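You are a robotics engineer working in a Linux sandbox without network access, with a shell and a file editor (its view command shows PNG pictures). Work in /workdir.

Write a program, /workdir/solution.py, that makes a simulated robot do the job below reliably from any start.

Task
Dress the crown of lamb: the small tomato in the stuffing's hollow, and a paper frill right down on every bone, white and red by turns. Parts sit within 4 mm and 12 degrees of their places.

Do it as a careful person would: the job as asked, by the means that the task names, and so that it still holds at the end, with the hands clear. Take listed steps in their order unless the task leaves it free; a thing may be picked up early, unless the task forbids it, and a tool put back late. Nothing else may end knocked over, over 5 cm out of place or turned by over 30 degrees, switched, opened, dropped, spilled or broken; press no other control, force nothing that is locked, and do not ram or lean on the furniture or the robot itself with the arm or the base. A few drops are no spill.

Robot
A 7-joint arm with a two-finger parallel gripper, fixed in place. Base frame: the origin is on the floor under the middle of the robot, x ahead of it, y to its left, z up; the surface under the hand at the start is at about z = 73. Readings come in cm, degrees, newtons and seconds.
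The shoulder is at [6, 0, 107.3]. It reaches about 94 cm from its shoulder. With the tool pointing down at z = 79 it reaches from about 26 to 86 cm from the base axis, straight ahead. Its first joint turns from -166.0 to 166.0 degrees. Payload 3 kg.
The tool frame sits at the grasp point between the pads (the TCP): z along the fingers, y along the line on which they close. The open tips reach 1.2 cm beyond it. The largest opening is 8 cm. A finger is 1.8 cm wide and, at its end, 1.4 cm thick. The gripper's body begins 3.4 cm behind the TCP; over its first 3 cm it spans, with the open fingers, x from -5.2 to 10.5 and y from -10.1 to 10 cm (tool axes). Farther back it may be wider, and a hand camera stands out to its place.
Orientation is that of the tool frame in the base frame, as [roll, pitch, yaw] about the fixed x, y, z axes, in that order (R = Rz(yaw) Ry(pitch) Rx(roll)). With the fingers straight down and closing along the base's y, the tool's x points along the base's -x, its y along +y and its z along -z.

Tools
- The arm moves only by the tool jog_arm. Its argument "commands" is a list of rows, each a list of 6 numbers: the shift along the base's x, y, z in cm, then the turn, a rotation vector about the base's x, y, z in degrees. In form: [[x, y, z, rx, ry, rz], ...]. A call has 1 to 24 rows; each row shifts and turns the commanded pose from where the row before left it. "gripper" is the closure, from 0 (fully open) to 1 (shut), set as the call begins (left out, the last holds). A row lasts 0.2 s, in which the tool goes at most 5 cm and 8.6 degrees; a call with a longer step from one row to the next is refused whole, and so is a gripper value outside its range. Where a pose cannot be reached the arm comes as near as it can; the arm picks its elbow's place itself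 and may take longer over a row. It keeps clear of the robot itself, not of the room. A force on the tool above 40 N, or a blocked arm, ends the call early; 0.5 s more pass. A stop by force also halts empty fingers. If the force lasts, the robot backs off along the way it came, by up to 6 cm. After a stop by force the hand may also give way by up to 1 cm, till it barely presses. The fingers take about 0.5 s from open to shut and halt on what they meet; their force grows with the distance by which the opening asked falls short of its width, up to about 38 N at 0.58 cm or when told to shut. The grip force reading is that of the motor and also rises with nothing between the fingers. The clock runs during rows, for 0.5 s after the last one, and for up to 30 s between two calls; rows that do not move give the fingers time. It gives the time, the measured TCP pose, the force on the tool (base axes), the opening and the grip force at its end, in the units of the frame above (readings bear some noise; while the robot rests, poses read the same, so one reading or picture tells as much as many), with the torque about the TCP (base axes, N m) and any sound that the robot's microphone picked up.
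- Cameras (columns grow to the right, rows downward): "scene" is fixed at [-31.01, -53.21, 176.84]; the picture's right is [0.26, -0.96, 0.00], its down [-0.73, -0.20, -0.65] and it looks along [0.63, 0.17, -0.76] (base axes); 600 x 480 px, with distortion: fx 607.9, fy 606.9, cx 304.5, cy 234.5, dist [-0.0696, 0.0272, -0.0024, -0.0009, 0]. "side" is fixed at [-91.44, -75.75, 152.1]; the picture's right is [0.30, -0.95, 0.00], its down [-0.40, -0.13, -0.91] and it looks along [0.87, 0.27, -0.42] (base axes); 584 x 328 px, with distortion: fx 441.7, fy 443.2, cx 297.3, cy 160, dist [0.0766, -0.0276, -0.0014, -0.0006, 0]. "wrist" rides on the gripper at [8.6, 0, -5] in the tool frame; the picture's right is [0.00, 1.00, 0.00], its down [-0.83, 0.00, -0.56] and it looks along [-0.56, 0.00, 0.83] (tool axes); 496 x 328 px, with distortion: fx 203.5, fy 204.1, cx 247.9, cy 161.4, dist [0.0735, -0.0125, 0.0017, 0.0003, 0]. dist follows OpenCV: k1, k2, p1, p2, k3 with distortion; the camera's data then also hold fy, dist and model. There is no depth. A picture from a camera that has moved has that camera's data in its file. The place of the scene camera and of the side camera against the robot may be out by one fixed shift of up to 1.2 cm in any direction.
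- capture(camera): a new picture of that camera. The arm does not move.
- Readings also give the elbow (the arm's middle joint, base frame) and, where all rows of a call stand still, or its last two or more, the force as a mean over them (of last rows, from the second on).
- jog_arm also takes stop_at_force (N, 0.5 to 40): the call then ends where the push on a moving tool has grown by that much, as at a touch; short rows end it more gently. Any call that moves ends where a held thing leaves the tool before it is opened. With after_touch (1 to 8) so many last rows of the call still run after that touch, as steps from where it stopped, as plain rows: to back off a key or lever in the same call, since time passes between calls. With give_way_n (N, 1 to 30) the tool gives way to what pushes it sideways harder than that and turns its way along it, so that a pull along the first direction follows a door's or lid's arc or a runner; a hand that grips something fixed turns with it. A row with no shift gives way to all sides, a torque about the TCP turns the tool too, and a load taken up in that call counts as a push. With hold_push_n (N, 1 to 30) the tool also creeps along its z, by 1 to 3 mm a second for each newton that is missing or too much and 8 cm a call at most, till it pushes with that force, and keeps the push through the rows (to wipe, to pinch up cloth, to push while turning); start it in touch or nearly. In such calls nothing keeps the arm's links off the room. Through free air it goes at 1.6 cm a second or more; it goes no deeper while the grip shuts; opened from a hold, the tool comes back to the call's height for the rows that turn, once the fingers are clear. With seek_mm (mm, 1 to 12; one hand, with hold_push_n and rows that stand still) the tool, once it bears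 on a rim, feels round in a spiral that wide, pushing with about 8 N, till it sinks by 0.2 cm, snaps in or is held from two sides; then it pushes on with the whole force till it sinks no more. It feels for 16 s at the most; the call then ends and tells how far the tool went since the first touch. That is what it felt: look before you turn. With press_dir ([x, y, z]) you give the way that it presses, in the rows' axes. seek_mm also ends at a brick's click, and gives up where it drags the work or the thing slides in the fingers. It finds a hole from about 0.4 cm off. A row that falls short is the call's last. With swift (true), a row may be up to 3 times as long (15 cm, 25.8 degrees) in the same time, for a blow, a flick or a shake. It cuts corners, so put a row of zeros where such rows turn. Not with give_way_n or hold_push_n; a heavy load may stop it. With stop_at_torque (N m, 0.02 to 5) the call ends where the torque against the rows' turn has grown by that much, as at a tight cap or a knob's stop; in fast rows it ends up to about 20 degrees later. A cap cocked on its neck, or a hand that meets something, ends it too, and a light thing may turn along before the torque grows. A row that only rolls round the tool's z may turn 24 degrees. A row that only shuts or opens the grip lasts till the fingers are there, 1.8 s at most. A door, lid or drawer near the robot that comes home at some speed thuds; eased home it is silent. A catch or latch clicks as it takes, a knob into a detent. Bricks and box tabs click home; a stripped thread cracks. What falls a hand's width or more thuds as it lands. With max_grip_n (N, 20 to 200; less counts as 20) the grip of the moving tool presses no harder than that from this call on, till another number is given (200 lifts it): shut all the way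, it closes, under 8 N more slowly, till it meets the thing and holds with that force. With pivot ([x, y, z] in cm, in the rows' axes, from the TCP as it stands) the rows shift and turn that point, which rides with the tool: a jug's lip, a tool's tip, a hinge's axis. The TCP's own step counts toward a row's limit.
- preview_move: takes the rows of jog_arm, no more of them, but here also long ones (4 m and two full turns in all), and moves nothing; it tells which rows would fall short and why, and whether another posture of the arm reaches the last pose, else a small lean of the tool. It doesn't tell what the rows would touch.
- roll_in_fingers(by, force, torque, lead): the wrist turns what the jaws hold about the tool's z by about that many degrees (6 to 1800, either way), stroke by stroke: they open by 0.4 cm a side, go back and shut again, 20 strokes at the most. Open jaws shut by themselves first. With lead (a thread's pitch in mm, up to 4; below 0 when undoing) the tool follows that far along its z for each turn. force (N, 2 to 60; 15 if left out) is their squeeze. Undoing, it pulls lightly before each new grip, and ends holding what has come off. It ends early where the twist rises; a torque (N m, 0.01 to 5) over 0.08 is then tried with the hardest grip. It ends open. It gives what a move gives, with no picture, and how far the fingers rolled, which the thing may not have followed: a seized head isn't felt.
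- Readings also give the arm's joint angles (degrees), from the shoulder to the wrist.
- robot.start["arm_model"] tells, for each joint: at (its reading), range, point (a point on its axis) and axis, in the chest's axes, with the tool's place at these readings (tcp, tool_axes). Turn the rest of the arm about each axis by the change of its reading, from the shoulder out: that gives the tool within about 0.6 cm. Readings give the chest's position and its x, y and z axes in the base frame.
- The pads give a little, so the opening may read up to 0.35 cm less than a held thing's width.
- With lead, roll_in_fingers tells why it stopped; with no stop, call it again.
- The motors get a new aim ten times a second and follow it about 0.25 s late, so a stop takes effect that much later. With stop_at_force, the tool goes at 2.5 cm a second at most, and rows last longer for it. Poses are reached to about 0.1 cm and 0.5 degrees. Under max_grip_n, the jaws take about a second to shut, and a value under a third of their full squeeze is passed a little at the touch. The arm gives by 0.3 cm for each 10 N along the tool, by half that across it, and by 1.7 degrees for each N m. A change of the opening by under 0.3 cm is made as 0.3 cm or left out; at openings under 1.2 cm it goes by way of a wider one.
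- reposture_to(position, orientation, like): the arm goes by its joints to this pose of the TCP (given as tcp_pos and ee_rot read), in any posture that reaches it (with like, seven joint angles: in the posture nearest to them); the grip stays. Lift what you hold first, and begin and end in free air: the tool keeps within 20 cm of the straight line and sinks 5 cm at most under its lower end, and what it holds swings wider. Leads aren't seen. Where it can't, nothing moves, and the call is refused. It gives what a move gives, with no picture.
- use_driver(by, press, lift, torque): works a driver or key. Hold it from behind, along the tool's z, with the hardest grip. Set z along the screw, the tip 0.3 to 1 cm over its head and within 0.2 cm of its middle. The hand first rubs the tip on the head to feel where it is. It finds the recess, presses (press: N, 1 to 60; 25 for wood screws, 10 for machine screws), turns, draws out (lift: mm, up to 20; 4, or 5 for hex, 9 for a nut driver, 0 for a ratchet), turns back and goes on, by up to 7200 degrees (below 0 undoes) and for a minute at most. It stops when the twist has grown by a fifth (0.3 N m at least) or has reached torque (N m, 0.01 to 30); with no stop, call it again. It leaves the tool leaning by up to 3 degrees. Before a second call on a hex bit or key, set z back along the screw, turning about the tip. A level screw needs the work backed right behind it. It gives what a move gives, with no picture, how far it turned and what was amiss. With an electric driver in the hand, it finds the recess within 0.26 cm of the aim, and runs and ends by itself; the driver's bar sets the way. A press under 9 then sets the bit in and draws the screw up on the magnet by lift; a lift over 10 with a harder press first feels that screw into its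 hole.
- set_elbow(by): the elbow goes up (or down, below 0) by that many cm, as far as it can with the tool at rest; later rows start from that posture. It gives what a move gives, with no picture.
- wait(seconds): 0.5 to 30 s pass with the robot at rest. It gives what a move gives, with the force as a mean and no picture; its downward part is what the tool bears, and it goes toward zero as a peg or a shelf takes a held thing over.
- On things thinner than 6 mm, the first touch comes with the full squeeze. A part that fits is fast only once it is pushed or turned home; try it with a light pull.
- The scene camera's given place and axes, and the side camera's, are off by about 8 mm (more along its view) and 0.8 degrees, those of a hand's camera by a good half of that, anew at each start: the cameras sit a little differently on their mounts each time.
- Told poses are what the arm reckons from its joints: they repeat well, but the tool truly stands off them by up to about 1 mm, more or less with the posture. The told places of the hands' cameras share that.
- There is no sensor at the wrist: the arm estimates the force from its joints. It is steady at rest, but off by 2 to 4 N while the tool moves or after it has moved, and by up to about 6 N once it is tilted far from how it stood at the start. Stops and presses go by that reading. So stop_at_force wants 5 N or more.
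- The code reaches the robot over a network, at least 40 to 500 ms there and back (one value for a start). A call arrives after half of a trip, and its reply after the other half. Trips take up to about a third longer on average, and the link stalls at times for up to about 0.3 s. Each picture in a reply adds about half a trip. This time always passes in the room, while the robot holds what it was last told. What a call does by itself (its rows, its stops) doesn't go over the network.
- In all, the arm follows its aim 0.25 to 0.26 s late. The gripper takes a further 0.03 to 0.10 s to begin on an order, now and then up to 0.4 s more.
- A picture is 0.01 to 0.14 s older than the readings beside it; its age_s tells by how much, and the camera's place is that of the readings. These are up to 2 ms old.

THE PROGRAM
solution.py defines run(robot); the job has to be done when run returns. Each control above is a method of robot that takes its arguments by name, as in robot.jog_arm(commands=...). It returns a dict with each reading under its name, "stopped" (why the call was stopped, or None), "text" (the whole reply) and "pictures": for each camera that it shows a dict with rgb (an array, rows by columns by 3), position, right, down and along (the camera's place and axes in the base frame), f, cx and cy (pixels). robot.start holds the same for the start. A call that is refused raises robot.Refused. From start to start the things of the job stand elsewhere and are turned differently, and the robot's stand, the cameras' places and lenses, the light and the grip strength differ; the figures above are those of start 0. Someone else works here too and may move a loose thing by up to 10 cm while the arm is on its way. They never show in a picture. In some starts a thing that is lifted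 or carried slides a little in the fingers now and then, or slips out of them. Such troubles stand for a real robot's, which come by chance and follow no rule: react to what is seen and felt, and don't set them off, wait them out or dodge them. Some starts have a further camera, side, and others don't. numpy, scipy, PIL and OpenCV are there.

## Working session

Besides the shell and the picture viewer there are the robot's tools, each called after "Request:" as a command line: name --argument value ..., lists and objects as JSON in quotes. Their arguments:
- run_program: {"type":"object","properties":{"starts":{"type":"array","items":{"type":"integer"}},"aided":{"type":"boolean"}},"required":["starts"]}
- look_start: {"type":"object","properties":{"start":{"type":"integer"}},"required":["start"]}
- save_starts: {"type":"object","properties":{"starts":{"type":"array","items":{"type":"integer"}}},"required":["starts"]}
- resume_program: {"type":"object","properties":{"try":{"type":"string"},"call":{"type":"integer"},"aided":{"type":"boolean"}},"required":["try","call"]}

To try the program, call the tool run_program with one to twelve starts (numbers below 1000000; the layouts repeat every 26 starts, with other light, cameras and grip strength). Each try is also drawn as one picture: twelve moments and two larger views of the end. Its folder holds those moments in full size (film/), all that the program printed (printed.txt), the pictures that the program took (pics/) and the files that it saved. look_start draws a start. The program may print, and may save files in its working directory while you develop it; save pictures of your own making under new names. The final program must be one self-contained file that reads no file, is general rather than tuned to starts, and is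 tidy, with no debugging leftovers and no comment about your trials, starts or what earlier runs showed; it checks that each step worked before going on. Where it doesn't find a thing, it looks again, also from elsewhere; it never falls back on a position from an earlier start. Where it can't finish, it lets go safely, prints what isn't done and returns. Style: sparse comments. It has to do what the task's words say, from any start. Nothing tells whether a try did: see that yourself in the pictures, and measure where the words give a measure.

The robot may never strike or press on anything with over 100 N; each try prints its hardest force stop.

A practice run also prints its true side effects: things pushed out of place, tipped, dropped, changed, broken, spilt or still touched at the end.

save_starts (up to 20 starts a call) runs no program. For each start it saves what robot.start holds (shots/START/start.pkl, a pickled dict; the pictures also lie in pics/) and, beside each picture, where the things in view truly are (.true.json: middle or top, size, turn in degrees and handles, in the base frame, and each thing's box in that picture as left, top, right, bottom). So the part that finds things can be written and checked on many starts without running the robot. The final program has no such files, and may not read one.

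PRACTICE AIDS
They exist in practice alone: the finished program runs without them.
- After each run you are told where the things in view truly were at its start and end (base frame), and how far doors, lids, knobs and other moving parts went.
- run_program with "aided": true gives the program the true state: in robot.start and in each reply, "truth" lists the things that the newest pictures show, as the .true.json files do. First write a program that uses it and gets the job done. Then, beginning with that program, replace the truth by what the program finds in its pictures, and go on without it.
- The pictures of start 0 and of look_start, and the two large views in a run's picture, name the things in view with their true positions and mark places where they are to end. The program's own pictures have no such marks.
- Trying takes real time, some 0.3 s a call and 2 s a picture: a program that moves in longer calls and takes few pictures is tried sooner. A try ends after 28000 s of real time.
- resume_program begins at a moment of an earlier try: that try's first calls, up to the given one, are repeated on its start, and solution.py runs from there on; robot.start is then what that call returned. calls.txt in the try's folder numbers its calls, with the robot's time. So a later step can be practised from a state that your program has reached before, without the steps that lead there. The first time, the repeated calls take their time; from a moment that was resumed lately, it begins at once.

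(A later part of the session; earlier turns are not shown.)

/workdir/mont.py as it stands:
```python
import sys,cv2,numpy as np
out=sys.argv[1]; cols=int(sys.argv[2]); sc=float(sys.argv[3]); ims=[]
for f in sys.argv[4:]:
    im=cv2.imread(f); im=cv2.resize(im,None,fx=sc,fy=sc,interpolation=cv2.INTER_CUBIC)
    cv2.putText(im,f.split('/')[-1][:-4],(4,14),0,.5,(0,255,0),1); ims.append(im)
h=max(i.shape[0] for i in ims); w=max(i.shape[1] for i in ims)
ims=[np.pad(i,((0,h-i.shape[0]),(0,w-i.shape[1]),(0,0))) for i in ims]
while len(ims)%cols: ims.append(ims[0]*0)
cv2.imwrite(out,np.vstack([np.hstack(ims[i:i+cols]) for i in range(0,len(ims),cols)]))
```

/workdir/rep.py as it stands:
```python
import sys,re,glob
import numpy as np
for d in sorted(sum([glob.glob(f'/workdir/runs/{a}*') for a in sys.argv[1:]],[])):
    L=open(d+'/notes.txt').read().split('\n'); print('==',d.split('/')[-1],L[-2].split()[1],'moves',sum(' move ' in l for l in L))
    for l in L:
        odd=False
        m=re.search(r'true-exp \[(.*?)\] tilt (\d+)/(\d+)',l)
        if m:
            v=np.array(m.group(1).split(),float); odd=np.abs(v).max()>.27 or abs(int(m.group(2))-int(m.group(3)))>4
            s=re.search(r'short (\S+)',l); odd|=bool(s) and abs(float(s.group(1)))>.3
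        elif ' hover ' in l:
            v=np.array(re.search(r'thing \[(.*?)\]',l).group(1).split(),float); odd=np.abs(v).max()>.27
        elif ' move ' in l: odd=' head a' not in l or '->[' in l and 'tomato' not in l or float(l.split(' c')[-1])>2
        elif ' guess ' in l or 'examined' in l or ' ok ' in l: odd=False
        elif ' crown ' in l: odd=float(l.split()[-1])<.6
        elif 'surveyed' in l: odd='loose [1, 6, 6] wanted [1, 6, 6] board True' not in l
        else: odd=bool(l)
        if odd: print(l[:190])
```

Request:
run_program --starts '[1,2,3,4,5,6,7,8]' --aided true

```text
start 1: the program did not end by itself; ended at 527 s after 289 calls; force stops 0; side effects: none; picture: runs/017_start1/film.png
truly, at the start (base frame, cm): paper frill middle [22.8, 61.8, 76.4], turned 135.0 degrees; paper frill middle [34.0, 72.3, 76.4], turned 120.0 degrees; paper frill middle [26.7, 57.8, 76.4], turned 135.0 degrees; paper frill middle [34.9, 66.0, 76.4], turned 135.0 degrees; paper frill middle [28.0, 42.7, 75.4], turned 3.0 degrees; paper frill middle [38.9, 62.1, 76.4], turned 135.0 degrees; paper frill middle [26.9, 65.9, 76.4], turned 135.0 degrees; paper frill middle [40.3, 79.0, 75.4], turned -40.0 degrees; paper frill middle [30.8, 61.9, 76.4], turned 135.0 degrees; paper frill middle [46.8, 71.2, 75.4], turned 126.0 degrees; paper frill middle [35.8, 53.7, 75.4], turned 35.0 degrees; paper frill middle [44.1, 66.8, 76.4], turned 151.0 degrees; small tomato middle [67.1, 35.4, 74.8], turned 162.0 degrees; lamb crown roast middle [51.3, 47.0, 80.5], turned -45.0 degrees; frill board middle [32.9, 64.0, 74.3], turned -45.0 degrees; serving platter middle [51.3, 47.0, 74.0], turned 135.0 degrees
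truly, at the end (base frame, cm): paper frill middle [49.1, 55.0, 86.7], turned 139.0 degrees; paper frill middle [34.0, 72.3, 76.4], turned 120.0 degrees; paper frill middle [53.4, 39.0, 86.7], turned 139.0 degrees; paper frill middle [55.0, 50.6, 83.4], turned 71.0 degrees; paper frill middle [45.6, 41.1, 86.7], turned 100.0 degrees; paper frill middle [35.6, 54.4, 74.7], turned 32.0 degrees; paper frill middle [59.3, 44.9, 86.7], turned -173.0 degrees; paper frill middle [40.3, 79.0, 75.4], turned -40.0 degrees; paper frill middle [57.2, 52.9, 86.7], turned -4.0 degrees; paper frill middle [46.8, 71.2, 75.4], turned 126.0 degrees; paper frill middle [43.3, 49.1, 86.7], turned 110.0 degrees; paper frill middle [57.0, 41.2, 86.7], turned 98.0 degrees; small tomato middle [51.4, 47.1, 83.9], turned 146.0 degrees; lamb crown roast middle [51.3, 47.0, 80.5], turned -45.0 degrees; serving platter middle [51.3, 47.0, 74.0], turned 135.0 degrees; crown roast leaflet middle [67.5, 70.4, 86.3], turned -43.0 degrees
the grip did not hold

start 2: the program ran to its end; ended at 1452 s after 789 calls; force stops 0; side effects: none; picture: runs/017_start2/film.png
truly, at the start (base frame, cm): paper frill middle [26.3, 65.3, 76.4], turned 135.0 degrees; paper frill middle [34.5, 73.5, 76.4], turned 135.0 degrees; paper frill middle [30.3, 61.4, 76.4], turned 135.0 degrees; paper frill middle [38.5, 69.6, 76.4], turned 135.0 degrees; paper frill middle [31.4, 50.8, 75.4], turned -174.0 degrees; paper frill middle [42.4, 65.6, 76.4], turned 135.0 degrees; paper frill middle [30.4, 69.4, 76.4], turned 135.0 degrees; paper frill middle [33.2, 80.7, 75.4], turned 161.0 degrees; paper frill middle [35.6, 66.2, 76.4], turned 4.0 degrees; paper frill middle [42.6, 73.7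, 76.4], turned 135.0 degrees; paper frill middle [37.1, 58.0, 76.4], turned 85.0 degrees; paper frill middle [46.5, 69.7, 76.4], turned 135.0 degrees; small tomato middle [43.6, 31.0, 74.8], turned 37.0 degrees; drip cup middle [67.0, 23.0, 74.8], turned 135.0 degrees; drip cup middle [72.1, 18.0, 74.8], turned 135.0 degrees; drip cup middle [77.1, 13.0, 74.8], turned 135.0 degrees
truly, at the end (base frame, cm): paper frill middle [49.0, 44.7, 86.7], turned 5.0 degrees; paper frill middle [52.7, 42.6, 86.7], turned 172.0 degrees; paper frill middle [57.0, 42.6, 86.7], turned 140.0 degrees; paper frill middle [60.7, 44.8, 86.7], turned 168.0 degrees; paper frill middle [38.5, 48.9, 75.4], turned 21.0 degrees; paper frill middle [46.8, 48.5, 86.7], turned -141.0 degrees; paper frill middle [52.7, 58.6, 86.7], turned 137.0 degrees; paper frill middle [62.7, 52.8, 86.7], turned 152.0 degrees; paper frill middle [46.8, 52.7, 86.7], turned 36.0 degrees; paper frill middle [46.8, 62.0, 74.1], turned -48.0 degrees; paper frill middle [62.8, 48.4, 86.7], turned 137.0 degrees; paper frill middle [49.0, 56.4, 86.7], turned 120.0 degrees; small tomato middle [54.8, 50.5, 83.9], turned -68.0 degrees; frill board middle [36.4, 67.5, 74.3], turned -45.0 degrees; lamb crown roast middle [54.8, 50.6, 80.5], turned -45.0 degrees; serving platter middle [54.8, 50.6, 74.0], turned 135.0 degrees
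the grip did not hold
the arm was stopped on its way

start 3: the program ran to its end; ended at 875 s after 500 calls; force stops 0; side effects: none; picture: runs/017_start3/film.png
truly, at the start (base frame, cm): paper frill middle [27.4, 60.2, 76.4], turned 139.0 degrees; paper frill middle [35.1, 68.9, 76.4], turned 139.0 degrees; paper frill middle [31.6, 56.5, 76.4], turned 139.0 degrees; paper frill middle [39.3, 65.2, 76.4], turned 139.0 degrees; paper frill middle [28.9, 35.3, 75.4], turned 101.0 degrees; paper frill middle [43.5, 61.5, 76.4], turned 139.0 degrees; paper frill middle [31.2, 64.5, 76.4], turned 139.0 degrees; paper frill middle [40.0, 75.3, 76.4], turned 112.0 degrees; paper frill middle [35.5, 60.8, 76.4], turned 139.0 degrees; paper frill middle [43.1, 69.6, 76.4], turned 139.0 degrees; paper frill middle [39.7, 57.1, 76.4], turned 139.0 degrees; paper frill middle [46.5, 64.9, 76.4], turned -20.0 degrees; small tomato middle [50.3, 22.1, 74.8], turned 126.0 degrees
truly, at the end (base frame, cm): paper frill middle [49.0, 37.6, 86.7], turned -173.0 degrees; paper frill middle [56.8, 51.5, 86.7], turned 1.0 degrees; paper frill middle [57.0, 35.5, 86.7], turned 141.0 degrees; paper frill middle [60.6, 37.7, 86.7], turned 171.0 degrees; paper frill middle [62.8, 41.4, 86.7], turned 156.0 degrees; paper frill middle [49.0, 49.4, 86.7], turned 151.0 degrees; paper frill middle [60.6, 49.4, 86.7], turned 103.0 degrees; paper frill middle [62.6, 45.5, 86.7], turned 97.0 degrees; paper frill middle [46.8, 45.7, 86.7], turned -166.0 degrees; paper frill middle [46.8, 41.4, 86.7], turned 48.0 degrees; paper frill middle [52.7, 51.5, 86.7], turned 127.0 degrees; paper frill middle [52.7, 35.5, 86.7], turned -21.0 degrees; small tomato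 middle [54.7, 43.8, 83.9], turned -159.0 degrees; lamb crown roast middle [54.8, 43.5, 80.5], turned -45.0 degrees; serving platter middle [54.8, 43.5, 74.0], turned 135.0 degrees; crown roast leaflet middle [71.9, 63.3, 86.3], turned -47.0 degrees
a thing is no longer where it was
a thing is no longer where it was

start 4: the program ran to its end; ended at 1891 s after 1068 calls; force stops 0; side effects: none; picture: runs/017_start4/film.png
truly, at the start (base frame, cm): paper frill middle [15.7, 68.9, 76.4], turned 135.0 degrees; paper frill middle [23.9, 77.1, 76.4], turned 135.0 degrees; paper frill middle [19.7, 64.9, 76.4], turned 135.0 degrees; paper frill middle [27.9, 73.1, 76.4], turned 135.0 degrees; paper frill middle [19.1, 47.7, 75.4], turned -170.0 degrees; paper frill middle [31.8, 69.2, 76.4], turned 135.0 degrees; paper frill middle [19.8, 73.0, 76.4], turned 135.0 degrees; paper frill middle [17.3, 80.9, 75.4], turned -96.0 degrees; paper frill middle [23.8, 69.0, 76.4], turned 135.0 degrees; paper frill middle [32.0, 77.2, 76.4], turned 135.0 degrees; paper frill middle [28.0, 46.6, 75.4], turned 72.0 degrees; paper frill middle [35.9, 73.3, 76.4], turned 135.0 degrees; small tomato middle [43.2, 30.8, 74.8], turned -139.0 degrees; lamb crown roast middle [44.2, 54.1, 80.5], turned -45.0 degrees
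truly, at the end (base frame, cm): paper frill middle [46.4, 46.1, 86.7], turned 121.0 degrees; paper frill middle [47.8, 57.7, 83.4], turned 9.0 degrees; paper frill middle [52.2, 52.0, 86.7], turned -173.0 degrees; paper frill middle [39.7, 55.0, 83.4], turned -163.0 degrees; paper frill middle [50.1, 60.0, 86.7], turned 128.0 degrees; paper frill middle [42.1, 46.2, 86.7], turned 135.0 degrees; paper frill middle [42.1, 62.1, 86.7], turned -49.0 degrees; paper frill middle [52.2, 56.1, 86.7], turned -120.0 degrees; paper frill middle [36.2, 56.3, 86.7], turned -172.0 degrees; paper frill middle [50.0, 48.4, 86.7], turned 76.0 degrees; paper frill middle [38.5, 48.2, 86.7], turned 153.0 degrees; paper frill middle [38.4, 60.0, 86.7], turned -28.0 degrees; small tomato middle [44.4, 54.3, 83.9], turned 11.0 degrees; lamb crown roast middle [44.2, 54.1, 80.5], turned -45.0 degrees; serving platter middle [44.2, 54.1, 74.0], turned 135.0 degrees; drip cup middle [56.4, 26.6, 74.8], turned 135.0 degrees
the grip did not hold
the grip did not hold

start 5: the program ran to its end; ended at 615 s after 322 calls; force stops 0; side effects: none; picture: runs/017_start5/film.png
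truly, at the start (base frame, cm): paper frill middle [21.6, 59.2, 76.4], turned 137.0 degrees; paper frill middle [25.8, 67.3, 76.4], turned 144.0 degrees; paper frill middle [25.7, 55.3, 76.4], turned 137.0 degrees; paper frill middle [33.7, 63.8, 76.4], turned 137.0 degrees; paper frill middle [29.8, 51.5, 76.4], turned 137.0 degrees; paper frill middle [37.7, 60.0, 76.4], turned 137.0 degrees; paper frill middle [28.4, 78.3, 75.4], turned 68.0 degrees; paper frill middle [36.1, 82.4, 75.4], turned -96.0 degrees; paper frill middle [29.7, 59.6, 76.4], turned 137.0 degrees; paper frill middle [37.6, 68.0, 76.4], turned 137.0 degrees; paper frill middle [33.8, 55.7, 76.4], turned 137.0 degrees; paper frill middle [44.3, 65.1, 76.4], turned -28.0 degrees; small tomato middle [64.1, 31.6, 74.8], turned 111.0 degrees; lamb crown roast middle [51.3, 47.0, 80.5], turned -45.0 degrees
truly, at the end (base frame, cm): paper frill middle [57.2, 41.2, 86.7], turned 153.0 degrees; paper frill middle [57.1, 52.7, 86.7], turned 75.0 degrees; paper frill middle [59.3, 49.1, 86.7], turned -155.0 degrees; paper frill middle [43.3, 49.0, 86.7], turned -161.0 degrees; paper frill middle [45.4, 52.9, 86.7], turned 154.0 degrees; paper frill middle [49.1, 54.9, 86.7], turned 153.0 degrees; paper frill middle [49.2, 38.9, 86.7], turned -125.0 degrees; paper frill middle [45.5, 41.3, 86.7], turned -74.0 degrees; paper frill middle [53.4, 55.0, 86.7], turned -125.0 degrees; paper frill middle [59.3, 44.8, 86.7], turned -146.0 degrees; paper frill middle [43.3, 44.8, 86.7], turned 99.0 degrees; paper frill middle [53.5, 39.0, 86.7], turned -113.0 degrees; small tomato middle [51.3, 47.0, 83.9], turned 89.0 degrees; lamb crown roast middle [51.3, 47.0, 80.5], turned -45.0 degrees; serving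 platter middle [51.3, 47.0, 74.0], turned 135.0 degrees; crown roast leaflet middle [62.3, 75.8, 86.3], turned -44.0 degrees

start 6: the program ran to its end; ended at 705 s after 354 calls; force stops 0; side effects: none; picture: runs/017_start6/film.png
truly, at the start (base frame, cm): paper frill middle [43.1, 18.8, 75.4], turned -123.0 degrees; paper frill middle [69.5, 26.8, 76.4], turned 35.0 degrees; paper frill middle [54.8, 22.0, 76.4], turned 90.0 degrees; paper frill middle [66.4, 22.0, 76.4], turned 90.0 degrees; paper frill middle [52.1, 15.0, 76.4], turned -148.0 degrees; paper frill middle [66.4, 16.4, 76.4], turned 90.0 degrees; paper frill middle [60.6, 27.6, 76.4], turned 90.0 degrees; paper frill middle [68.6, 34.4, 75.4], turned -44.0 degrees; paper frill middle [60.6, 22.0, 76.4], turned 90.0 degrees; paper frill middle [77.7, 19.1, 74.1], turned -69.0 degrees; paper frill middle [60.6, 16.4, 76.4], turned 90.0 degrees; paper frill middle [72.2, 16.4, 76.4], turned 90.0 degrees; small tomato middle [50.0, -21.2, 74.8], turned 14.0 degrees; drip cup middle [53.7, -31.1, 74.8], turned 90.0 degrees; drip cup middle [61.3, -31.1, 74.8], turned 90.0 degrees; drip cup middle [53.7, -38.2, 74.8], turned 90.0 degrees
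truly, at the end (base frame, cm): paper frill middle [71.7, -7.2, 86.7], turned -54.0 degrees; paper frill middle [60.5, -10.0, 86.7], turned 42.0 degrees; paper frill middle [57.3, -7.1, 86.7], turned -25.0 degrees; paper frill middle [68.6, 4.1, 86.7], turned 98.0 degrees; paper frill middle [57.3, 1.2, 86.7], turned 153.0 degrees; paper frill middle [72.8, -3.0, 86.7], turned 69.0 degrees; paper frill middle [71.7, 1.2, 86.7], turned 67.0 degrees; paper frill middle [56.3, -2.9, 86.7], turned -45.0 degrees; paper frill middle [64.5, 5.3, 86.7], turned 113.0 degrees; paper frill middle [68.6, -10.0, 86.7], turned -59.0 degrees; paper frill middle [64.5, -11.3, 86.7], turned 113.0 degrees; paper frill middle [60.4, 4.2, 86.7], turned 168.0 degrees; small tomato middle [64.5, -2.9, 83.9], turned 142.0 degrees; lamb crown roast middle [64.5, -3.0, 80.5], turned -90.0 degrees; serving platter middle [64.5, -3.0, 74.0], turned 90.0 degrees; crown roast leaflet middle [90.2, 6.0, 86.3], turned -93.0 degrees

start 7: the program ran to its end; ended at 1297 s after 640 calls; force stops 0; side effects: none; picture: runs/017_start7/film.png
truly, at the start (base frame, cm): paper frill middle [64.8, 37.6, 76.4], turned 90.0 degrees; paper frill middle [76.4, 37.6, 76.4], turned 90.0 degrees; paper frill middle [64.8, 32.0, 76.4], turned 90.0 degrees; paper frill middle [76.4, 32.0, 76.4], turned 90.0 degrees; paper frill middle [52.5, 19.9, 75.4], turned -125.0 degrees; paper frill middle [76.4, 26.4, 76.4], turned 90.0 degrees; paper frill middle [70.5, 44.2, 75.4], turned 113.0 degrees; paper frill middle [81.4, 45.2, 75.4], turned 1.0 degrees; paper frill middle [70.6, 32.0, 76.4], turned 90.0 degrees; paper frill middle [88.0, 31.6, 75.4], turned 10.0 degrees;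 paper frill middle [70.6, 26.4, 76.4], turned 90.0 degrees; paper frill middle [82.2, 26.4, 76.4], turned 90.0 degrees; small tomato middle [73.5, -13.7, 74.8], turned 96.0 degrees
truly, at the end (base frame, cm): paper frill middle [74.5, 15.3, 86.7], turned 113.0 degrees; paper frill middle [70.3, 14.1, 86.7], turned 61.0 degrees; paper frill middle [67.3, 11.1, 86.7], turned 166.0 degrees; paper frill middle [70.3, -0.2, 86.7], turned 100.0 degrees; paper frill middle [81.6, 2.8, 86.7], turned 106.0 degrees; paper frill middle [78.5, -0.1, 86.7], turned 159.0 degrees; paper frill middle [81.6, 11.2, 86.7], turned -10.0 degrees; paper frill middle [82.6, 7.1, 86.7], turned 76.0 degrees; paper frill middle [67.3, 2.9, 86.7], turned 22.0 degrees; paper frill middle [66.2, 7.0, 86.7], turned 108.0 degrees; paper frill middle [74.4, -1.3, 86.7], turned 113.0 degrees; paper frill middle [78.5, 14.1, 86.7], turned 51.0 degrees; small tomato middle [74.5, 7.0, 83.9], turned 81.0 degrees; lamb crown roast middle [74.5, 7.0, 80.5], turned -90.0 degrees; serving platter middle [74.5, 7.0, 74.0], turned 90.0 degrees; crown roast leaflet middle [100.9, 13.1, 86.3], turned -90.0 degrees
the grip did not hold

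start 8: the program ran to its end; ended at 650 s after 353 calls; force stops 0; side effects: none; picture: runs/017_start8/film.png
truly, at the start (base frame, cm): paper frill middle [57.0, 51.9, 76.4], turned 84.0 degrees; paper frill middle [68.5, 50.6, 76.4], turned 84.0 degrees; paper frill middle [56.4, 46.3, 76.4], turned 84.0 degrees; paper frill middle [67.9, 45.1, 76.4], turned 84.0 degrees; paper frill middle [43.4, 31.1, 75.4], turned -49.0 degrees; paper frill middle [67.3, 39.5, 76.4], turned 84.0 degrees; paper frill middle [62.8, 51.2, 76.4], turned 84.0 degrees; paper frill middle [74.3, 50.0, 76.4], turned 84.0 degrees; paper frill middle [62.2, 45.7, 76.4], turned 84.0 degrees; paper frill middle [73.7, 44.4, 76.4], turned 84.0 degrees; paper frill middle [57.9, 35.1, 74.1], turned 18.0 degrees; paper frill middle [73.1, 38.9, 76.4], turned 84.0 degrees; small tomato middle [46.9, 10.2, 74.8], turned 103.0 degrees; lamb crown roast middle [64.5, 17.0, 80.5], turned -90.0 degrees; serving platter middle [64.5, 17.0, 74.0], turned 90.0 degrees; frill board middle [65.0, 45.4, 74.3], turned -96.0 degrees
truly, at the end (base frame, cm): paper frill middle [71.6, 12.8, 86.7], turned -71.0 degrees; paper frill middle [60.3, 24.1, 86.7], turned 75.0 degrees; paper frill middle [64.5, 25.3, 86.7], turned 94.0 degrees; paper frill middle [60.4, 9.8, 86.7], turned 135.0 degrees; paper frill middle [64.5, 8.7, 86.7], turned 129.0 degrees; paper frill middle [68.7, 9.8, 86.7], turned 139.0 degrees; paper frill middle [71.7, 21.1, 86.7], turned 54.0 degrees; paper frill middle [68.5, 24.1, 86.7], turned 165.0 degrees; paper frill middle [57.3, 21.1, 86.7], turned 159.0 degrees; paper frill middle [56.3, 16.9, 86.7], turned -52.0 degrees; paper frill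 middle [57.3, 12.9, 86.7], turned -120.0 degrees; paper frill middle [72.7, 17.0, 86.7], turned 62.0 degrees; small tomato middle [64.5, 17.0, 83.9], turned 126.0 degrees; lamb crown roast middle [64.5, 17.0, 80.5], turned -90.0 degrees; serving platter middle [64.5, 17.0, 74.0], turned 90.0 degrees; crown roast leaflet middle [91.5, 28.1, 86.3], turned -89.0 degrees
```

```bash
cd /workdir; python rep.py 017; grep -h -A0 "gripped.*gap 4" runs/01[67]*/notes.txt | cut -c1-100
```

```text
== 017_start1 t524/544 moves 10
  86 t134/145 surveyed loose [1, 6, 6] wanted [1, 6, 6] board False clutter 907
 145 t262/287 hover thing [0.13 0.09 0.33] seen [-0.07  0.12  0.33] share 0.38 fill 0.89
 150 t270/292 gripped true-exp [ 0.11 -0.07  0.34] tilt 1/3 gap 2.45 f 7.2
 152 t272/295 lifted true-exp [ 0.07 -0.06  0.35] tilt 1/3 gap 2.45 f 6.6
 155 t276/300 arrived true-exp [ 0.12 -0.09  0.32] tilt 19/16 gap 2.43 f 7.8
 177 t316/342 down true-exp [0.28 0.04 0.07] tilt 16/16 gap 2.45 f 7.2 short 0.04
 225 t412/436 hover thing [ 0.15  0.12 -1.  ] seen [ 0.56  0.   -1.  ] share 0.49 fill 0.9
 230 t419/441 gripped true-exp [ 0.57 -0.07 -1.  ] tilt 0/0 gap 2.46 f 7.2
 232 t422/444 lifted true-exp [ 0.62 -0.09 -0.95] tilt 0/0 gap 2.46 f 7.5
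 237 t429/451 arrived true-exp [ 0.54 -0.09 -1.04] tilt 16/16 gap 2.46 f 7.5
   call 238 jog_arm stopped=stopped in row 13: the held thing left the tool; the commanded pose is now the measured one sound=None 
 239 t433/456 down true-exp [-3.89  1.05  1.55] tilt 16/16 gap 2.16 f 0.1 short 1.29
 242 t437/459 left true-exp [3.5  2.07 0.  ] tilt 16/16 gap 3.55 f 0.1
   call 257 jog_arm stopped=stopped in row 19: the force on the tool changed by as much as was asked; the commanded pose now lies on the row's line, as far along as the tool got sound=None 
 266 t487/509 hover thing [ 0.15  0.3  -1.  ] seen [-0.54  0.34 -1.  ] share 0.57 fill 1.0
 272 t495/514 gripped true-exp [ 0.44  0.11 -1.21] tilt 3/0 gap 2.24 f 0.1
 274 t498/517 lifted true-exp [ 0.43  0.07 -1.21] tilt 2/0 gap 2.24 f 0.1
 274 t498/517 TROUBLE the grip did not hold
 288 t524/544 crown [51.37 47.14 15.21 51.36 47.14] [-0.26  0.1  -0.14  0.01 -0.08 -0.13] 0.56
== 017_start2 t1452/1490 moves 13
 171 t298/333 gripped true-exp [ 5.79  4.45 -1.1 ] tilt 180/0 gap 2.25 f 0.0
 173 t300/334 lifted true-exp [7.08 4.39 5.82] tilt 180/0 gap 2.25 f 0.0
 173 t300/334 TROUBLE the grip did not hold
 398 t691/792 surveyed loose [0, 1, 6] wanted [0, 2, 6] board True clutter 1159
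   call 503 jog_arm stopped=stopped in row 4: the held thing left the tool; the commanded pose is now the measured one sound=None 
 502 t905/1008 TROUBLE the arm was stopped on its way
 516 t927/1026 crown [54.76 50.61 14.69 54.67 50.51] [ 0.25  0.04  0.7  -0.83  0.15 -0.26] 0.53
 604 t1083/1165 surveyed loose [0, 1, 2] wanted [0, 1, 2] board True clutter 519
 639 t1174/1267 crown [54.63 50.63 13.99 54.67 50.52] [ 0.33  0.17  0.75 -0.59  0.01 -0.32] 0.51
 789 t1452/1490 surveyed loose [0, 1, 1] wanted [0, 1, 1] board True clutter 951
== 017_start3 t875/996 moves 15
 152 t269/291 TROUBLE a thing is no longer where it was
 226 t383/403 surveyed loose [0, 4, 6] wanted [0, 4, 6] board False clutter 821
 229 t396/414 TROUBLE a thing is no longer where it was
 290 t475/502 surveyed loose [0, 4, 6] wanted [0, 4, 6] board True clutter 939
 338 t585/702 gripped true-exp [ 0.35 -0.01 -0.03] tilt 1/0 gap 2.4 f 8.0
 340 t587/705 lifted true-exp [ 0.3   0.01 -0.05] tilt 1/0 gap 2.4 f 7.4
 345 t594/713 arrived true-exp [ 0.3  -0.02 -0.02] tilt 16/16 gap 2.4 f 7.3
 354 t612/731 hover thing [-0.06  0.29  0.  ] seen [-0.11  0.18  0.  ] share 0.56 fill 1.0
   call 424 jog_arm stopped=stopped in row 18: the force on the tool changed by as much as was asked; the commanded pose now lies on the row's line, as far along as the tool got sound=None 
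 449 t788/915 hover thing [-0.11  0.28  0.  ] seen [-0.25  0.19  0.  ] share 0.46 fill 1.0
 453 t795/920 gripped true-exp [ 0.3   0.03 -0.05] tilt 2/0 gap 2.44 f 7.2
 500 t875/996 crown [54.96 43.67 14.84 54.64 43.68] [ 0.03 -0.06  0.36  0.2  -0.06  0.51] 0.53
== 017_start4 t1890/1700 moves 15
 164 t285/286 surveyed loose [1, 6, 6] wanted [1, 6, 6] board False clutter 1001
   call 215 jog_arm stopped=stopped in row 19: the force on the tool changed by as much as was asked; the commanded pose now lies on the row's line, as far along as the tool got sound=None 
   call 235 jog_arm stopped=stopped in row 19: the force on the tool changed by as much as was asked; the commanded pose now lies on the row's line, as far along as the tool got sound=None 
   call 274 jog_arm stopped=stopped in row 19: the force on the tool changed by as much as was asked; the commanded pose now lies on the row's line, as far along as the tool got sound=None 
 299 t575/677 hover thing [ 0.09  0.36 -1.  ] seen [ 0.54  0.06 -1.  ] share 0.54 fill 0.89
 305 t588/686 gripped true-exp [ 0.51 -0.15 -1.19] tilt 3/0 gap 2.24 f 0.0
 307 t590/689 lifted true-exp [ 0.6  -0.15 -1.14] tilt 2/0 gap 2.24 f 0.0
 307 t590/689 TROUBLE the grip did not hold
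 320 t613/712 crown [44.31 54.24 14.74 44.3  54.24] [ 0.15  0.18 -1.03 -0.61  0.35  0.15] 0.58
   call 321 jog_arm stopped=None sound=None 
 519 t948/969 surveyed loose [0, 0, 5] wanted [0, 0, 6] board False clutter 1106
 545 t1008/1026 hover thing [ 0.07  0.61 -1.  ] seen [-0.36  0.64 -1.  ] share 0.51 fill 0.98
 550 t1015/1031 gripped true-exp [ 0.58  0.01 -1.29] tilt 5/0 gap 2.2 f 0.1
 552 t1018/1033 lifted true-exp [ 0.6   0.05 -1.26] tilt 5/0 gap 2.2 f 0.1
 552 t1018/1033 TROUBLE the grip did not hold
 566 t1043/1058 crown [44.3  54.23 14.79 44.29 54.24] [ 0.15  0.22 -1.05 -0.57  0.34  0.19] 0.56
 771 t1381/1310 surveyed loose [0, 0, 3] wanted [0, 0, 5] board False clutter 1155
 775 t1394/1321 hover thing [ 0.21  0.29 -1.  ] seen [ 0.13  0.58 -1.  ] share 0.46 fill 1.0
 781 t1403/1327 gripped true-exp [ 0.7   0.   -0.93] tilt 1/0 gap 2.48 f 7.5
 783 t1405/1330 lifted true-exp [ 0.69 -0.03 -0.97] tilt 1/0 gap 2.48 f 7.4
 788 t1412/1337 arrived true-exp [ 0.72  0.03 -0.91] tilt 15/16 gap 2.48 f 7.0
   call 789 jog_arm stopped=stopped in row 14: the held thing left the tool; the commanded pose is now the measured one sound=None 
 790 t1416/1341 down true-exp [-4.31  0.84  0.93] tilt 16/16 gap 2.24 f 0.1 short 1.45
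 793 t1420/1344 left true-exp [-0.2   4.15  0.  ] tilt 16/16 gap 3.64 f 0.0
 840 t1510/1419 crown [44.27 54.24 14.75 44.27 54.24] [ 0.09  0.15 -1.12 -0.67  0.43  0.34] 0.53
1026 t1803/1627 surveyed loose [0, 0, 1] wanted [0, 0, 2] board False clutter 1195
1026 t1803/1633 move red [30.5 36.8 74.1] ax[ 0.99 -0.05  0.12] tube a75 t8/8 ->[ 7.5 50.9 74.3] c4.8
== 017_start5 t614/761 moves 13
   call 69 jog_arm stopped=stopped in row 4: the held thing left the tool; the commanded pose is now the measured one sound=None 
   call 94 jog_arm stopped=stopped in row 19: the force on the tool changed by as much as was asked; the commanded pose now lies on the row's line, as far along as the tool got sound=None 
 322 t614/761 crown [51.34 46.83 17.04 51.34 46.87] [ 0.07 -0.1  -0.36 -0.33 -0.05  0.28] 0.58
== 017_start6 t704/818 moves 14
  87 t164/165 down true-exp [ 0.02 -0.01  0.28] tilt 1/0 gap 4.38 f 2.5 short 0.08
   call 105 jog_arm stopped=stopped in row 19: the force on the tool changed by as much as was asked; the commanded pose now lies on the row's line, as far along as the tool got sound=None 
 106 t211/222 down true-exp [-0.07 -0.01 -0.  ] tilt 17/16 gap 2.42 f 10.3 short 0.31
 302 t600/733 move red [77.5 19.1 74.1] ax[0.92 0.38 0.12] skew7 a-95 t12/12 ->[ 43.3 -20.2  74.3] c5.7
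 354 t704/818 crown [64.56 -2.82 27.97 64.53 -2.84] [-0.11  0.25  0.53  0.04 -0.07 -0.27] 0.5
== 017_start7 t1296/1262 moves 15
   call 95 jog_arm stopped=stopped in row 19: the force on the tool changed by as much as was asked; the commanded pose now lies on the row's line, as far along as the tool got sound=None 
 294 t627/747 move red [81.4 45.3 75.4] ax[-0. -0.  1.] skew8 a49 t49/49 ->[ 48.4 -27.   75.6] c4.6
 304 t652/764 TROUBLE the grip did not hold
 318 t681/794 crown [74.39  7.06 29.09 74.43  7.03] [-0.37  0.29 -0.29 -0.42  0.1  -0.35] 0.51
   call 319 jog_arm stopped=None sound=None 
 482 t981/1013 surveyed loose [0, 0, 0] wanted [0, 0, 1] board True clutter 1181
 495 t1010/1032 crown [74.43  7.1  28.89 74.43  7.02] [-0.43  0.31 -0.28 -0.34  0.07 -0.11] 0.51
 589 t1180/1162 surveyed loose [0, 0, 1] wanted [0, 0, 1] board True clutter 967
 589 t1180/1168 move red [72.5  6.8 86.4] ax[ 0.81 -0.38  0.44] head a60 t4/60 ->[ 48.4 -27.   75.6] c2.8
 640 t1296/1262 crown [74.37  7.03 28.27 74.41  6.99] [-0.25  0.33 -0.29 -0.32 -0.29  0.07] 0.5
== 017_start8 t650/800 moves 14
   call 108 jog_arm stopped=stopped in row 19: the force on the tool changed by as much as was asked; the commanded pose now lies on the row's line, as far along as the tool got sound=None 
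   call 143 jog_arm stopped=stopped in row 18: the force on the tool changed by as much as was asked; the commanded pose now lies on the row's line, as far along as the tool got sound=None 
 183 t324/370 move white [57.8 35.2 74.1] ax[-0.13 -0.98  0.12] head a90 t7/7 ->[39.7 42.4 74.3] c4.6
 353 t650/800 crown [64.45 17.01 -0.36 64.44 17.  ] [ 0.04 -0.17  0.29 -0.24  0.14  0.08] 0.49
  72 t106/79 gripped true-exp [-0.   -0.01 -0.02] tilt 0/0 gap 4.32 f 6.0
--
  70 t115/83 gripped true-exp [-0.05 -0.07  0.02] tilt 0/0 gap 4.38 f 3.0
--
  92 t147/154 gripped true-exp [0.08 0.07 0.06] tilt 1/0 gap 4.42 f 3.1
--
  81 t122/130 gripped true-exp [0.06 0.04 0.09] tilt 0/0 gap 4.41 f 2.8
--
 102 t164/172 gripped true-exp [ 0.01 -0.03  0.07] tilt 1/0 gap 4.38 f 1.5
--
 173 t303/299 gripped true-exp [-0.01  0.01  0.05] tilt 1/0 gap 4.38 f 3.1
--
  70 t112/125 gripped true-exp [-0.21  0.01 -0.04] tilt 0/0 gap 4.11 f 17.9
--
  79 t146/146 gripped true-exp [0.07 0.04 0.26] tilt 1/0 gap 4.38 f 2.8
--
  69 t128/127 gripped true-exp [0.05 0.02 0.01] tilt 0/0 gap 4.39 f 2.9
--
  83 t132/135 gripped true-exp [-0.06  0.01 -0.06] tilt 0/0 gap 4.41 f 2.2
```

```bash
cd /workdir && tail -5 runs/017_start1/printed.txt; tail -3 runs/017_start1/calls.txt | cut -c1-200; echo; sed -n 64,74p runs/017_start5/calls.txt | cut -c1-220; grep -A8 "move tomato" runs/017_start5/notes.txt | cut -c1-150; echo; grep -B3 -A3 "171 t298" runs/017_start2/notes.txt | cut -c1-150; grep -B6 "502 t905" runs/017_start2/notes.txt | cut -c1-150; echo; grep -B5 "304 t652/764 TR" runs/017_start7/notes.txt | cut -c1-150; echo; grep -B2 "TROUBLE" runs/017_start3/notes.txt | cut -c1-150
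```

```text
the grip did not hold
287 524.3 s jog_arm
288 524.5 s capture
289 527.3 s jog_arm

64 88.5 s capture
65 103.6 s jog_arm
66 106.0 s jog_arm
67 106.2 s capture
68 109.9 s jog_arm
69 111.9 s jog_arm
70 112.1 s capture
71 114.4 s jog_arm
72 114.6 s capture
73 118.3 s jog_arm
74 118.6 s capture
  64 t88/111 move tomato [64.1 31.4 74.7] ax[0. 0. 1.] head a0 t0/0 ->[51.3 46.9 84.1] c1.2
  67 t106/120 hover thing [ 0.04 -0.18 -0.07] seen [ 0.05 -0.16 -0.07] share 0.66 fill 0.83
   call 69 jog_arm stopped=stopped in row 4: the held thing left the tool; the commanded pose is now the measured one sound=None 
  70 t112/125 gripped true-exp [-0.21  0.01 -0.04] tilt 0/0 gap 4.11 f 17.9
  72 t114/128 lifted true-exp [-0.22  0.03 -0.05] tilt 0/0 gap 4.1 f 17.0
  74 t118/133 arrived true-exp [-0.21 -0.04 -0.04] tilt 0/0 gap 4.09 f 17.3
  77 t126/141 down true-exp [-0.19  0.    0.  ] tilt 0/0 gap 4.08 f 17.5 short 0.0
  80 t130/144 left true-exp [-0.03  0.23 -0.2 ] tilt 1/0 gap 5.48 f 0.1
  80 t130/164 move white [29.9 51.3 76.4] ax[ 0. -0.  1.] head a0 t0/16 ->4 c0.0

 163 t284/321 left true-exp [0.15 0.09 0.  ] tilt 16/16 gap 3.63 f 0.0
 163 t284/324 move white [31.4 50.7 75.4] ax[0. 0. 1.] head a-10 t10/13 ->11 c0.0
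 166 t291/328 hover thing [-0.04 -0.07  0.  ] seen [-0.06 -0.06  0.  ] share 0.46 fill 1.0
 171 t298/333 gripped true-exp [ 5.79  4.45 -1.1 ] tilt 180/0 gap 2.25 f 0.0
 173 t300/334 lifted true-exp [7.08 4.39 5.82] tilt 180/0 gap 2.25 f 0.0
 173 t300/334 TROUBLE the grip did not hold
 188 t326/355 crown [54.68 50.52 14.47 54.67 50.5 ] [ 0.32  0.15  0.86 -0.54 -0.14  0.14] 0.62
 490 t879/986 left true-exp [ 0.11 -0.03  0.  ] tilt 16/16 gap 3.6 f 0.0
 490 t879/988 move red [42.4 73.7 76.4] ax[ 0. -0.  1.] head a-20 t20/16 ->2 c0.1
 495 t893/996 hover thing [-0.2  -0.03 -0.  ] seen [-0.19 -0.08 -0.  ] share 0.7 fill 0.91
 500 t901/1003 gripped true-exp [-0.21 -0.    0.06] tilt 0/0 gap 2.46 f 4.8
 502 t903/1006 lifted true-exp [-0.25  0.05 -0.02] tilt 0/0 gap 2.46 f 4.7
   call 503 jog_arm stopped=stopped in row 4: the held thing left the tool; the commanded pose is now the measured one sound=None 
 502 t905/1008 TROUBLE the arm was stopped on its way

 294 t627/740 left true-exp [-0.03 -0.02  0.  ] tilt 16/16 gap 3.64 f 0.0
 294 t627/747 move red [81.4 45.3 75.4] ax[-0. -0.  1.] skew8 a49 t49/49 ->[ 48.4 -27.   75.6] c4.6
 297 t640/754 hover thing [0.01 0.05 0.  ] seen [-0.28 -0.04  0.  ] share 0.2 fill 0.97
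 302 t649/761 gripped true-exp [-0.11 -0.02 -0.07] tilt 0/0 gap 2.51 f 1.8
 304 t652/764 lifted true-exp [-0.1   0.01  0.02] tilt 0/0 gap 2.51 f 1.2
 304 t652/764 TROUBLE the grip did not hold

 149 t260/285 move white [31.6 56.6 76.4] ax[ 0.   -0.04  1.  ] head a0 t2/16 ->9 c0.0
 152 t269/291 hover thing [-0.01  0.1   0.05] seen [-0.01  0.13  0.05] share 0.29 fill -0.07
 152 t269/291 TROUBLE a thing is no longer where it was
--
 226 t383/408 move white [31.6 56.6 76.6] ax[ 0.01 -0.04  1.  ] head a0 t2/16 ->9 c0.0
 229 t396/414 hover thing [-0.05  0.13  0.17] seen [-0.14  0.19  0.17] share 0.26 fill -0.0
 229 t396/414 TROUBLE a thing is no longer where it was
```

```bash
cd /workdir && (dmesg 2>/dev/null | grep -i -E "oom|killed" | tail -3); cat /sys/fs/cgroup/memory.events 2>/dev/null; free -m | head -2; python mont.py v/a.png 3 0.9 runs/017_start2/pics/{166,171,173}_wrist.png runs/017_start3/pics/{152,229}_wrist.png runs/017_start2/pics/502_wrist.png; sed -n 165,171p runs/017_start2/calls.txt
```

```text
               total        used        free      shared  buff/cache   available
Mem:            3984         326        3641          13         240        3658
165 291.3 s jog_arm
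166 291.3 s capture
167 294.9 s jog_arm
168 295.7 s jog_arm
169 296.4 s jog_arm
170 298.0 s jog_arm
171 298.1 s capture[ WARN:0@0.011] global loadsave.cpp:275 findDecoder imread_('runs/017_start2/pics/166_wrist.png'): can't open/read file: check file path/integrity
Traceback (most recent call last):
  File "/workdir/mont.py", line 4, in <module>
    im=cv2.imread(f); im=cv2.resize(im,None,fx=sc,fy=sc,interpolation=cv2.INTER_CUBIC)
                         ~~~~~~~~~~^^^^^^^^^^^^^^^^^^^^^^^^^^^^^^^^^^^^^^^^^^^^^^^^^^^
cv2.error: OpenCV(4.12.0) /io/opencv/modules/imgproc/src/resize.cpp:4208: error: (-215:Assertion failed) !ssize.empty() in function 'resize'
```

View /workdir/v/a.png

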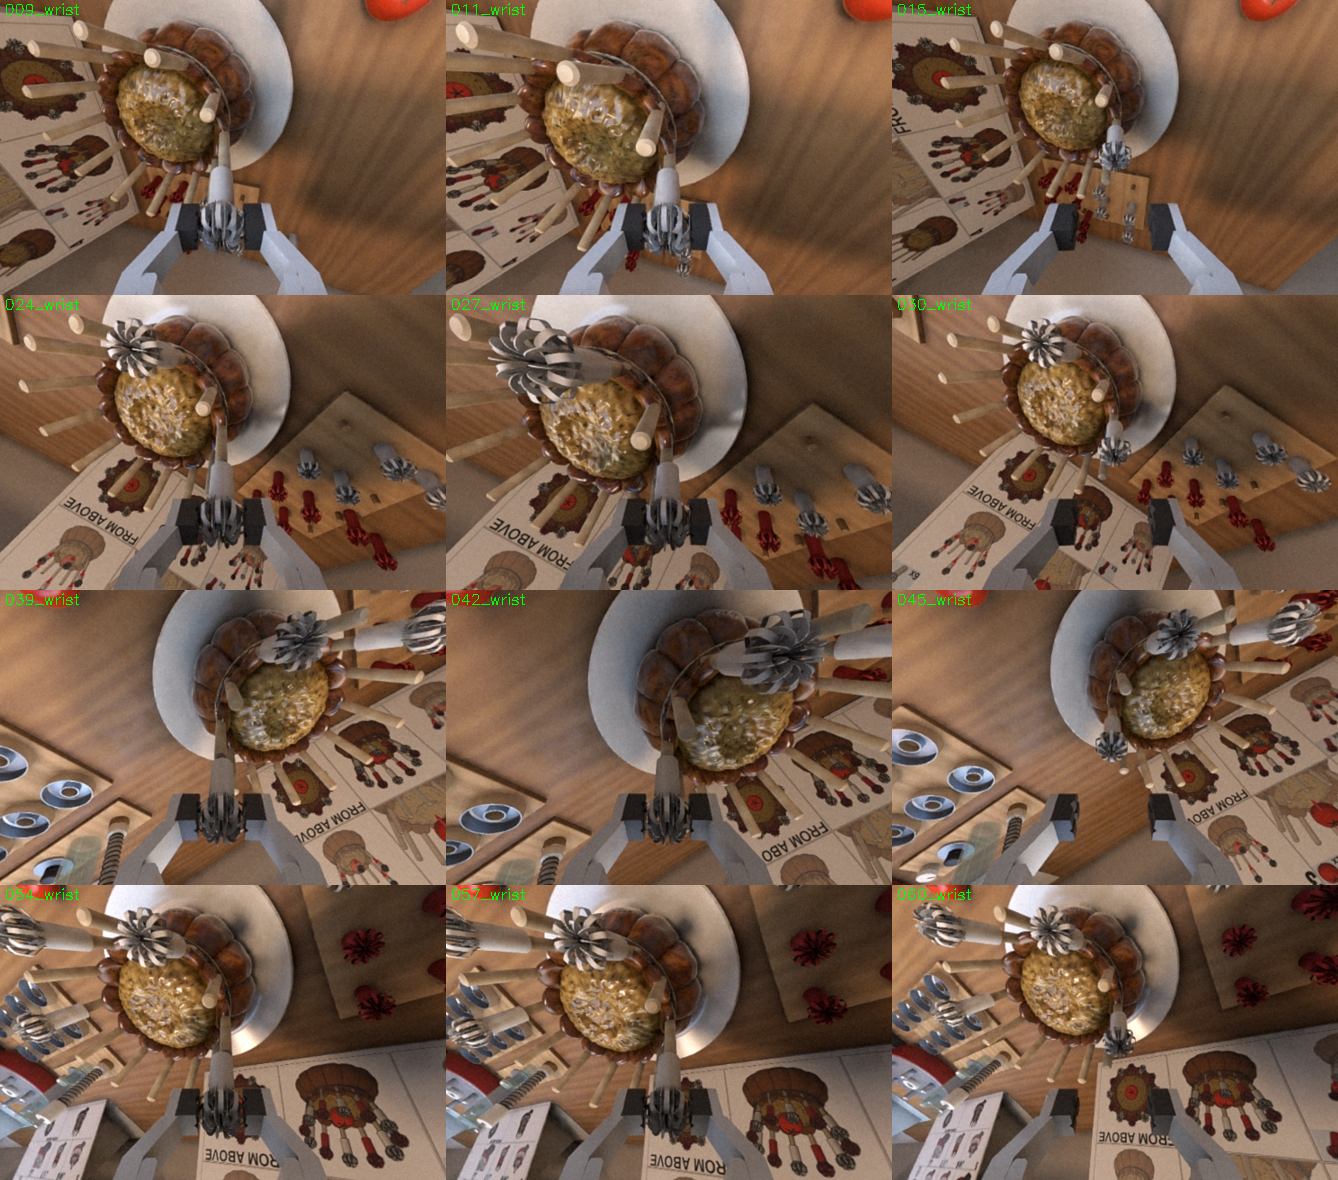

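```bash
cd /workdir && for s in 1 2 3; do ls runs/017_start$s/pics/*.png | wc -l; done; ls runs/017_start2/pics/*.png | xargs -n1 basename | tr '\n' ' ' | cut -c1-1500; ls -la runs/017_start1 | cut -c25-
```

```text
108
330
200
000_scene.png 000_side.png 000_wrist.png 002_wrist.png 005_wrist.png 007_wrist.png 010_wrist.png 013_wrist.png 016_wrist.png 020_wrist.png 022_wrist.png 024_wrist.png 027_wrist.png 029_wrist.png 031_wrist.png 033_wrist.png 036_wrist.png 038_wrist.png 041_wrist.png 043_wrist.png 045_wrist.png 048_wrist.png 050_wrist.png 052_wrist.png 054_wrist.png 057_wrist.png 059_wrist.png 063_wrist.png 065_wrist.png 067_wrist.png 072_wrist.png 074_wrist.png 076_wrist.png 079_wrist.png 083_wrist.png 086_wrist.png 091_wrist.png 097_wrist.png 099_wrist.png 102_wrist.png 106_wrist.png 109_wrist.png 114_wrist.png 119_wrist.png 121_wrist.png 125_wrist.png 127_wrist.png 130_wrist.png 134_wrist.png 137_wrist.png 140_wrist.png 144_wrist.png 146_wrist.png 150_wrist.png 156_wrist.png 159_wrist.png 161_wrist.png 167_wrist.png 169_wrist.png 172_wrist.png 176_wrist.png 179_wrist.png 181_wrist.png 186_wrist.png 188_wrist.png 191_wrist.png 195_wrist.png 200_wrist.png 202_wrist.png 206_wrist.png 209_wrist.png 211_wrist.png 213_wrist.png 216_wrist.png 219_wrist.png 222_wrist.png 224_wrist.png 226_wrist.png 228_wrist.png 230_wrist.png 232_wrist.png 234_wrist.png 237_wrist.png 239_wrist.png 241_wrist.png 243_wrist.png 245_wrist.png 247_wrist.png 249_wrist.png 251_wrist.png 253_wrist.png 255_wrist.png 258_wrist.png 260_wrist.png 262_wrist.png 264_wrist.png 267_wrist.png 269_wrist.png 271_wrist.png 275_wrist.png 277_wrist.png 279_wrist.png 281_wrist.png 283_wrist.png 285_wrist.png 290_wrist.png 292_wrist.png 294

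t    4096 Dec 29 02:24 .
t    4096 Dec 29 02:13 ..
t    5627 Jan  1  1970 calls.txt
t    4096 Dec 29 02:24 film
t 1491942 Jan  1  1970 film.png
t    6902 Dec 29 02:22 notes.txt
t   12288 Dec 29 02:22 pics
t      22 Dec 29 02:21 printed.txt
t   78006 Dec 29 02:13 solution.py
```

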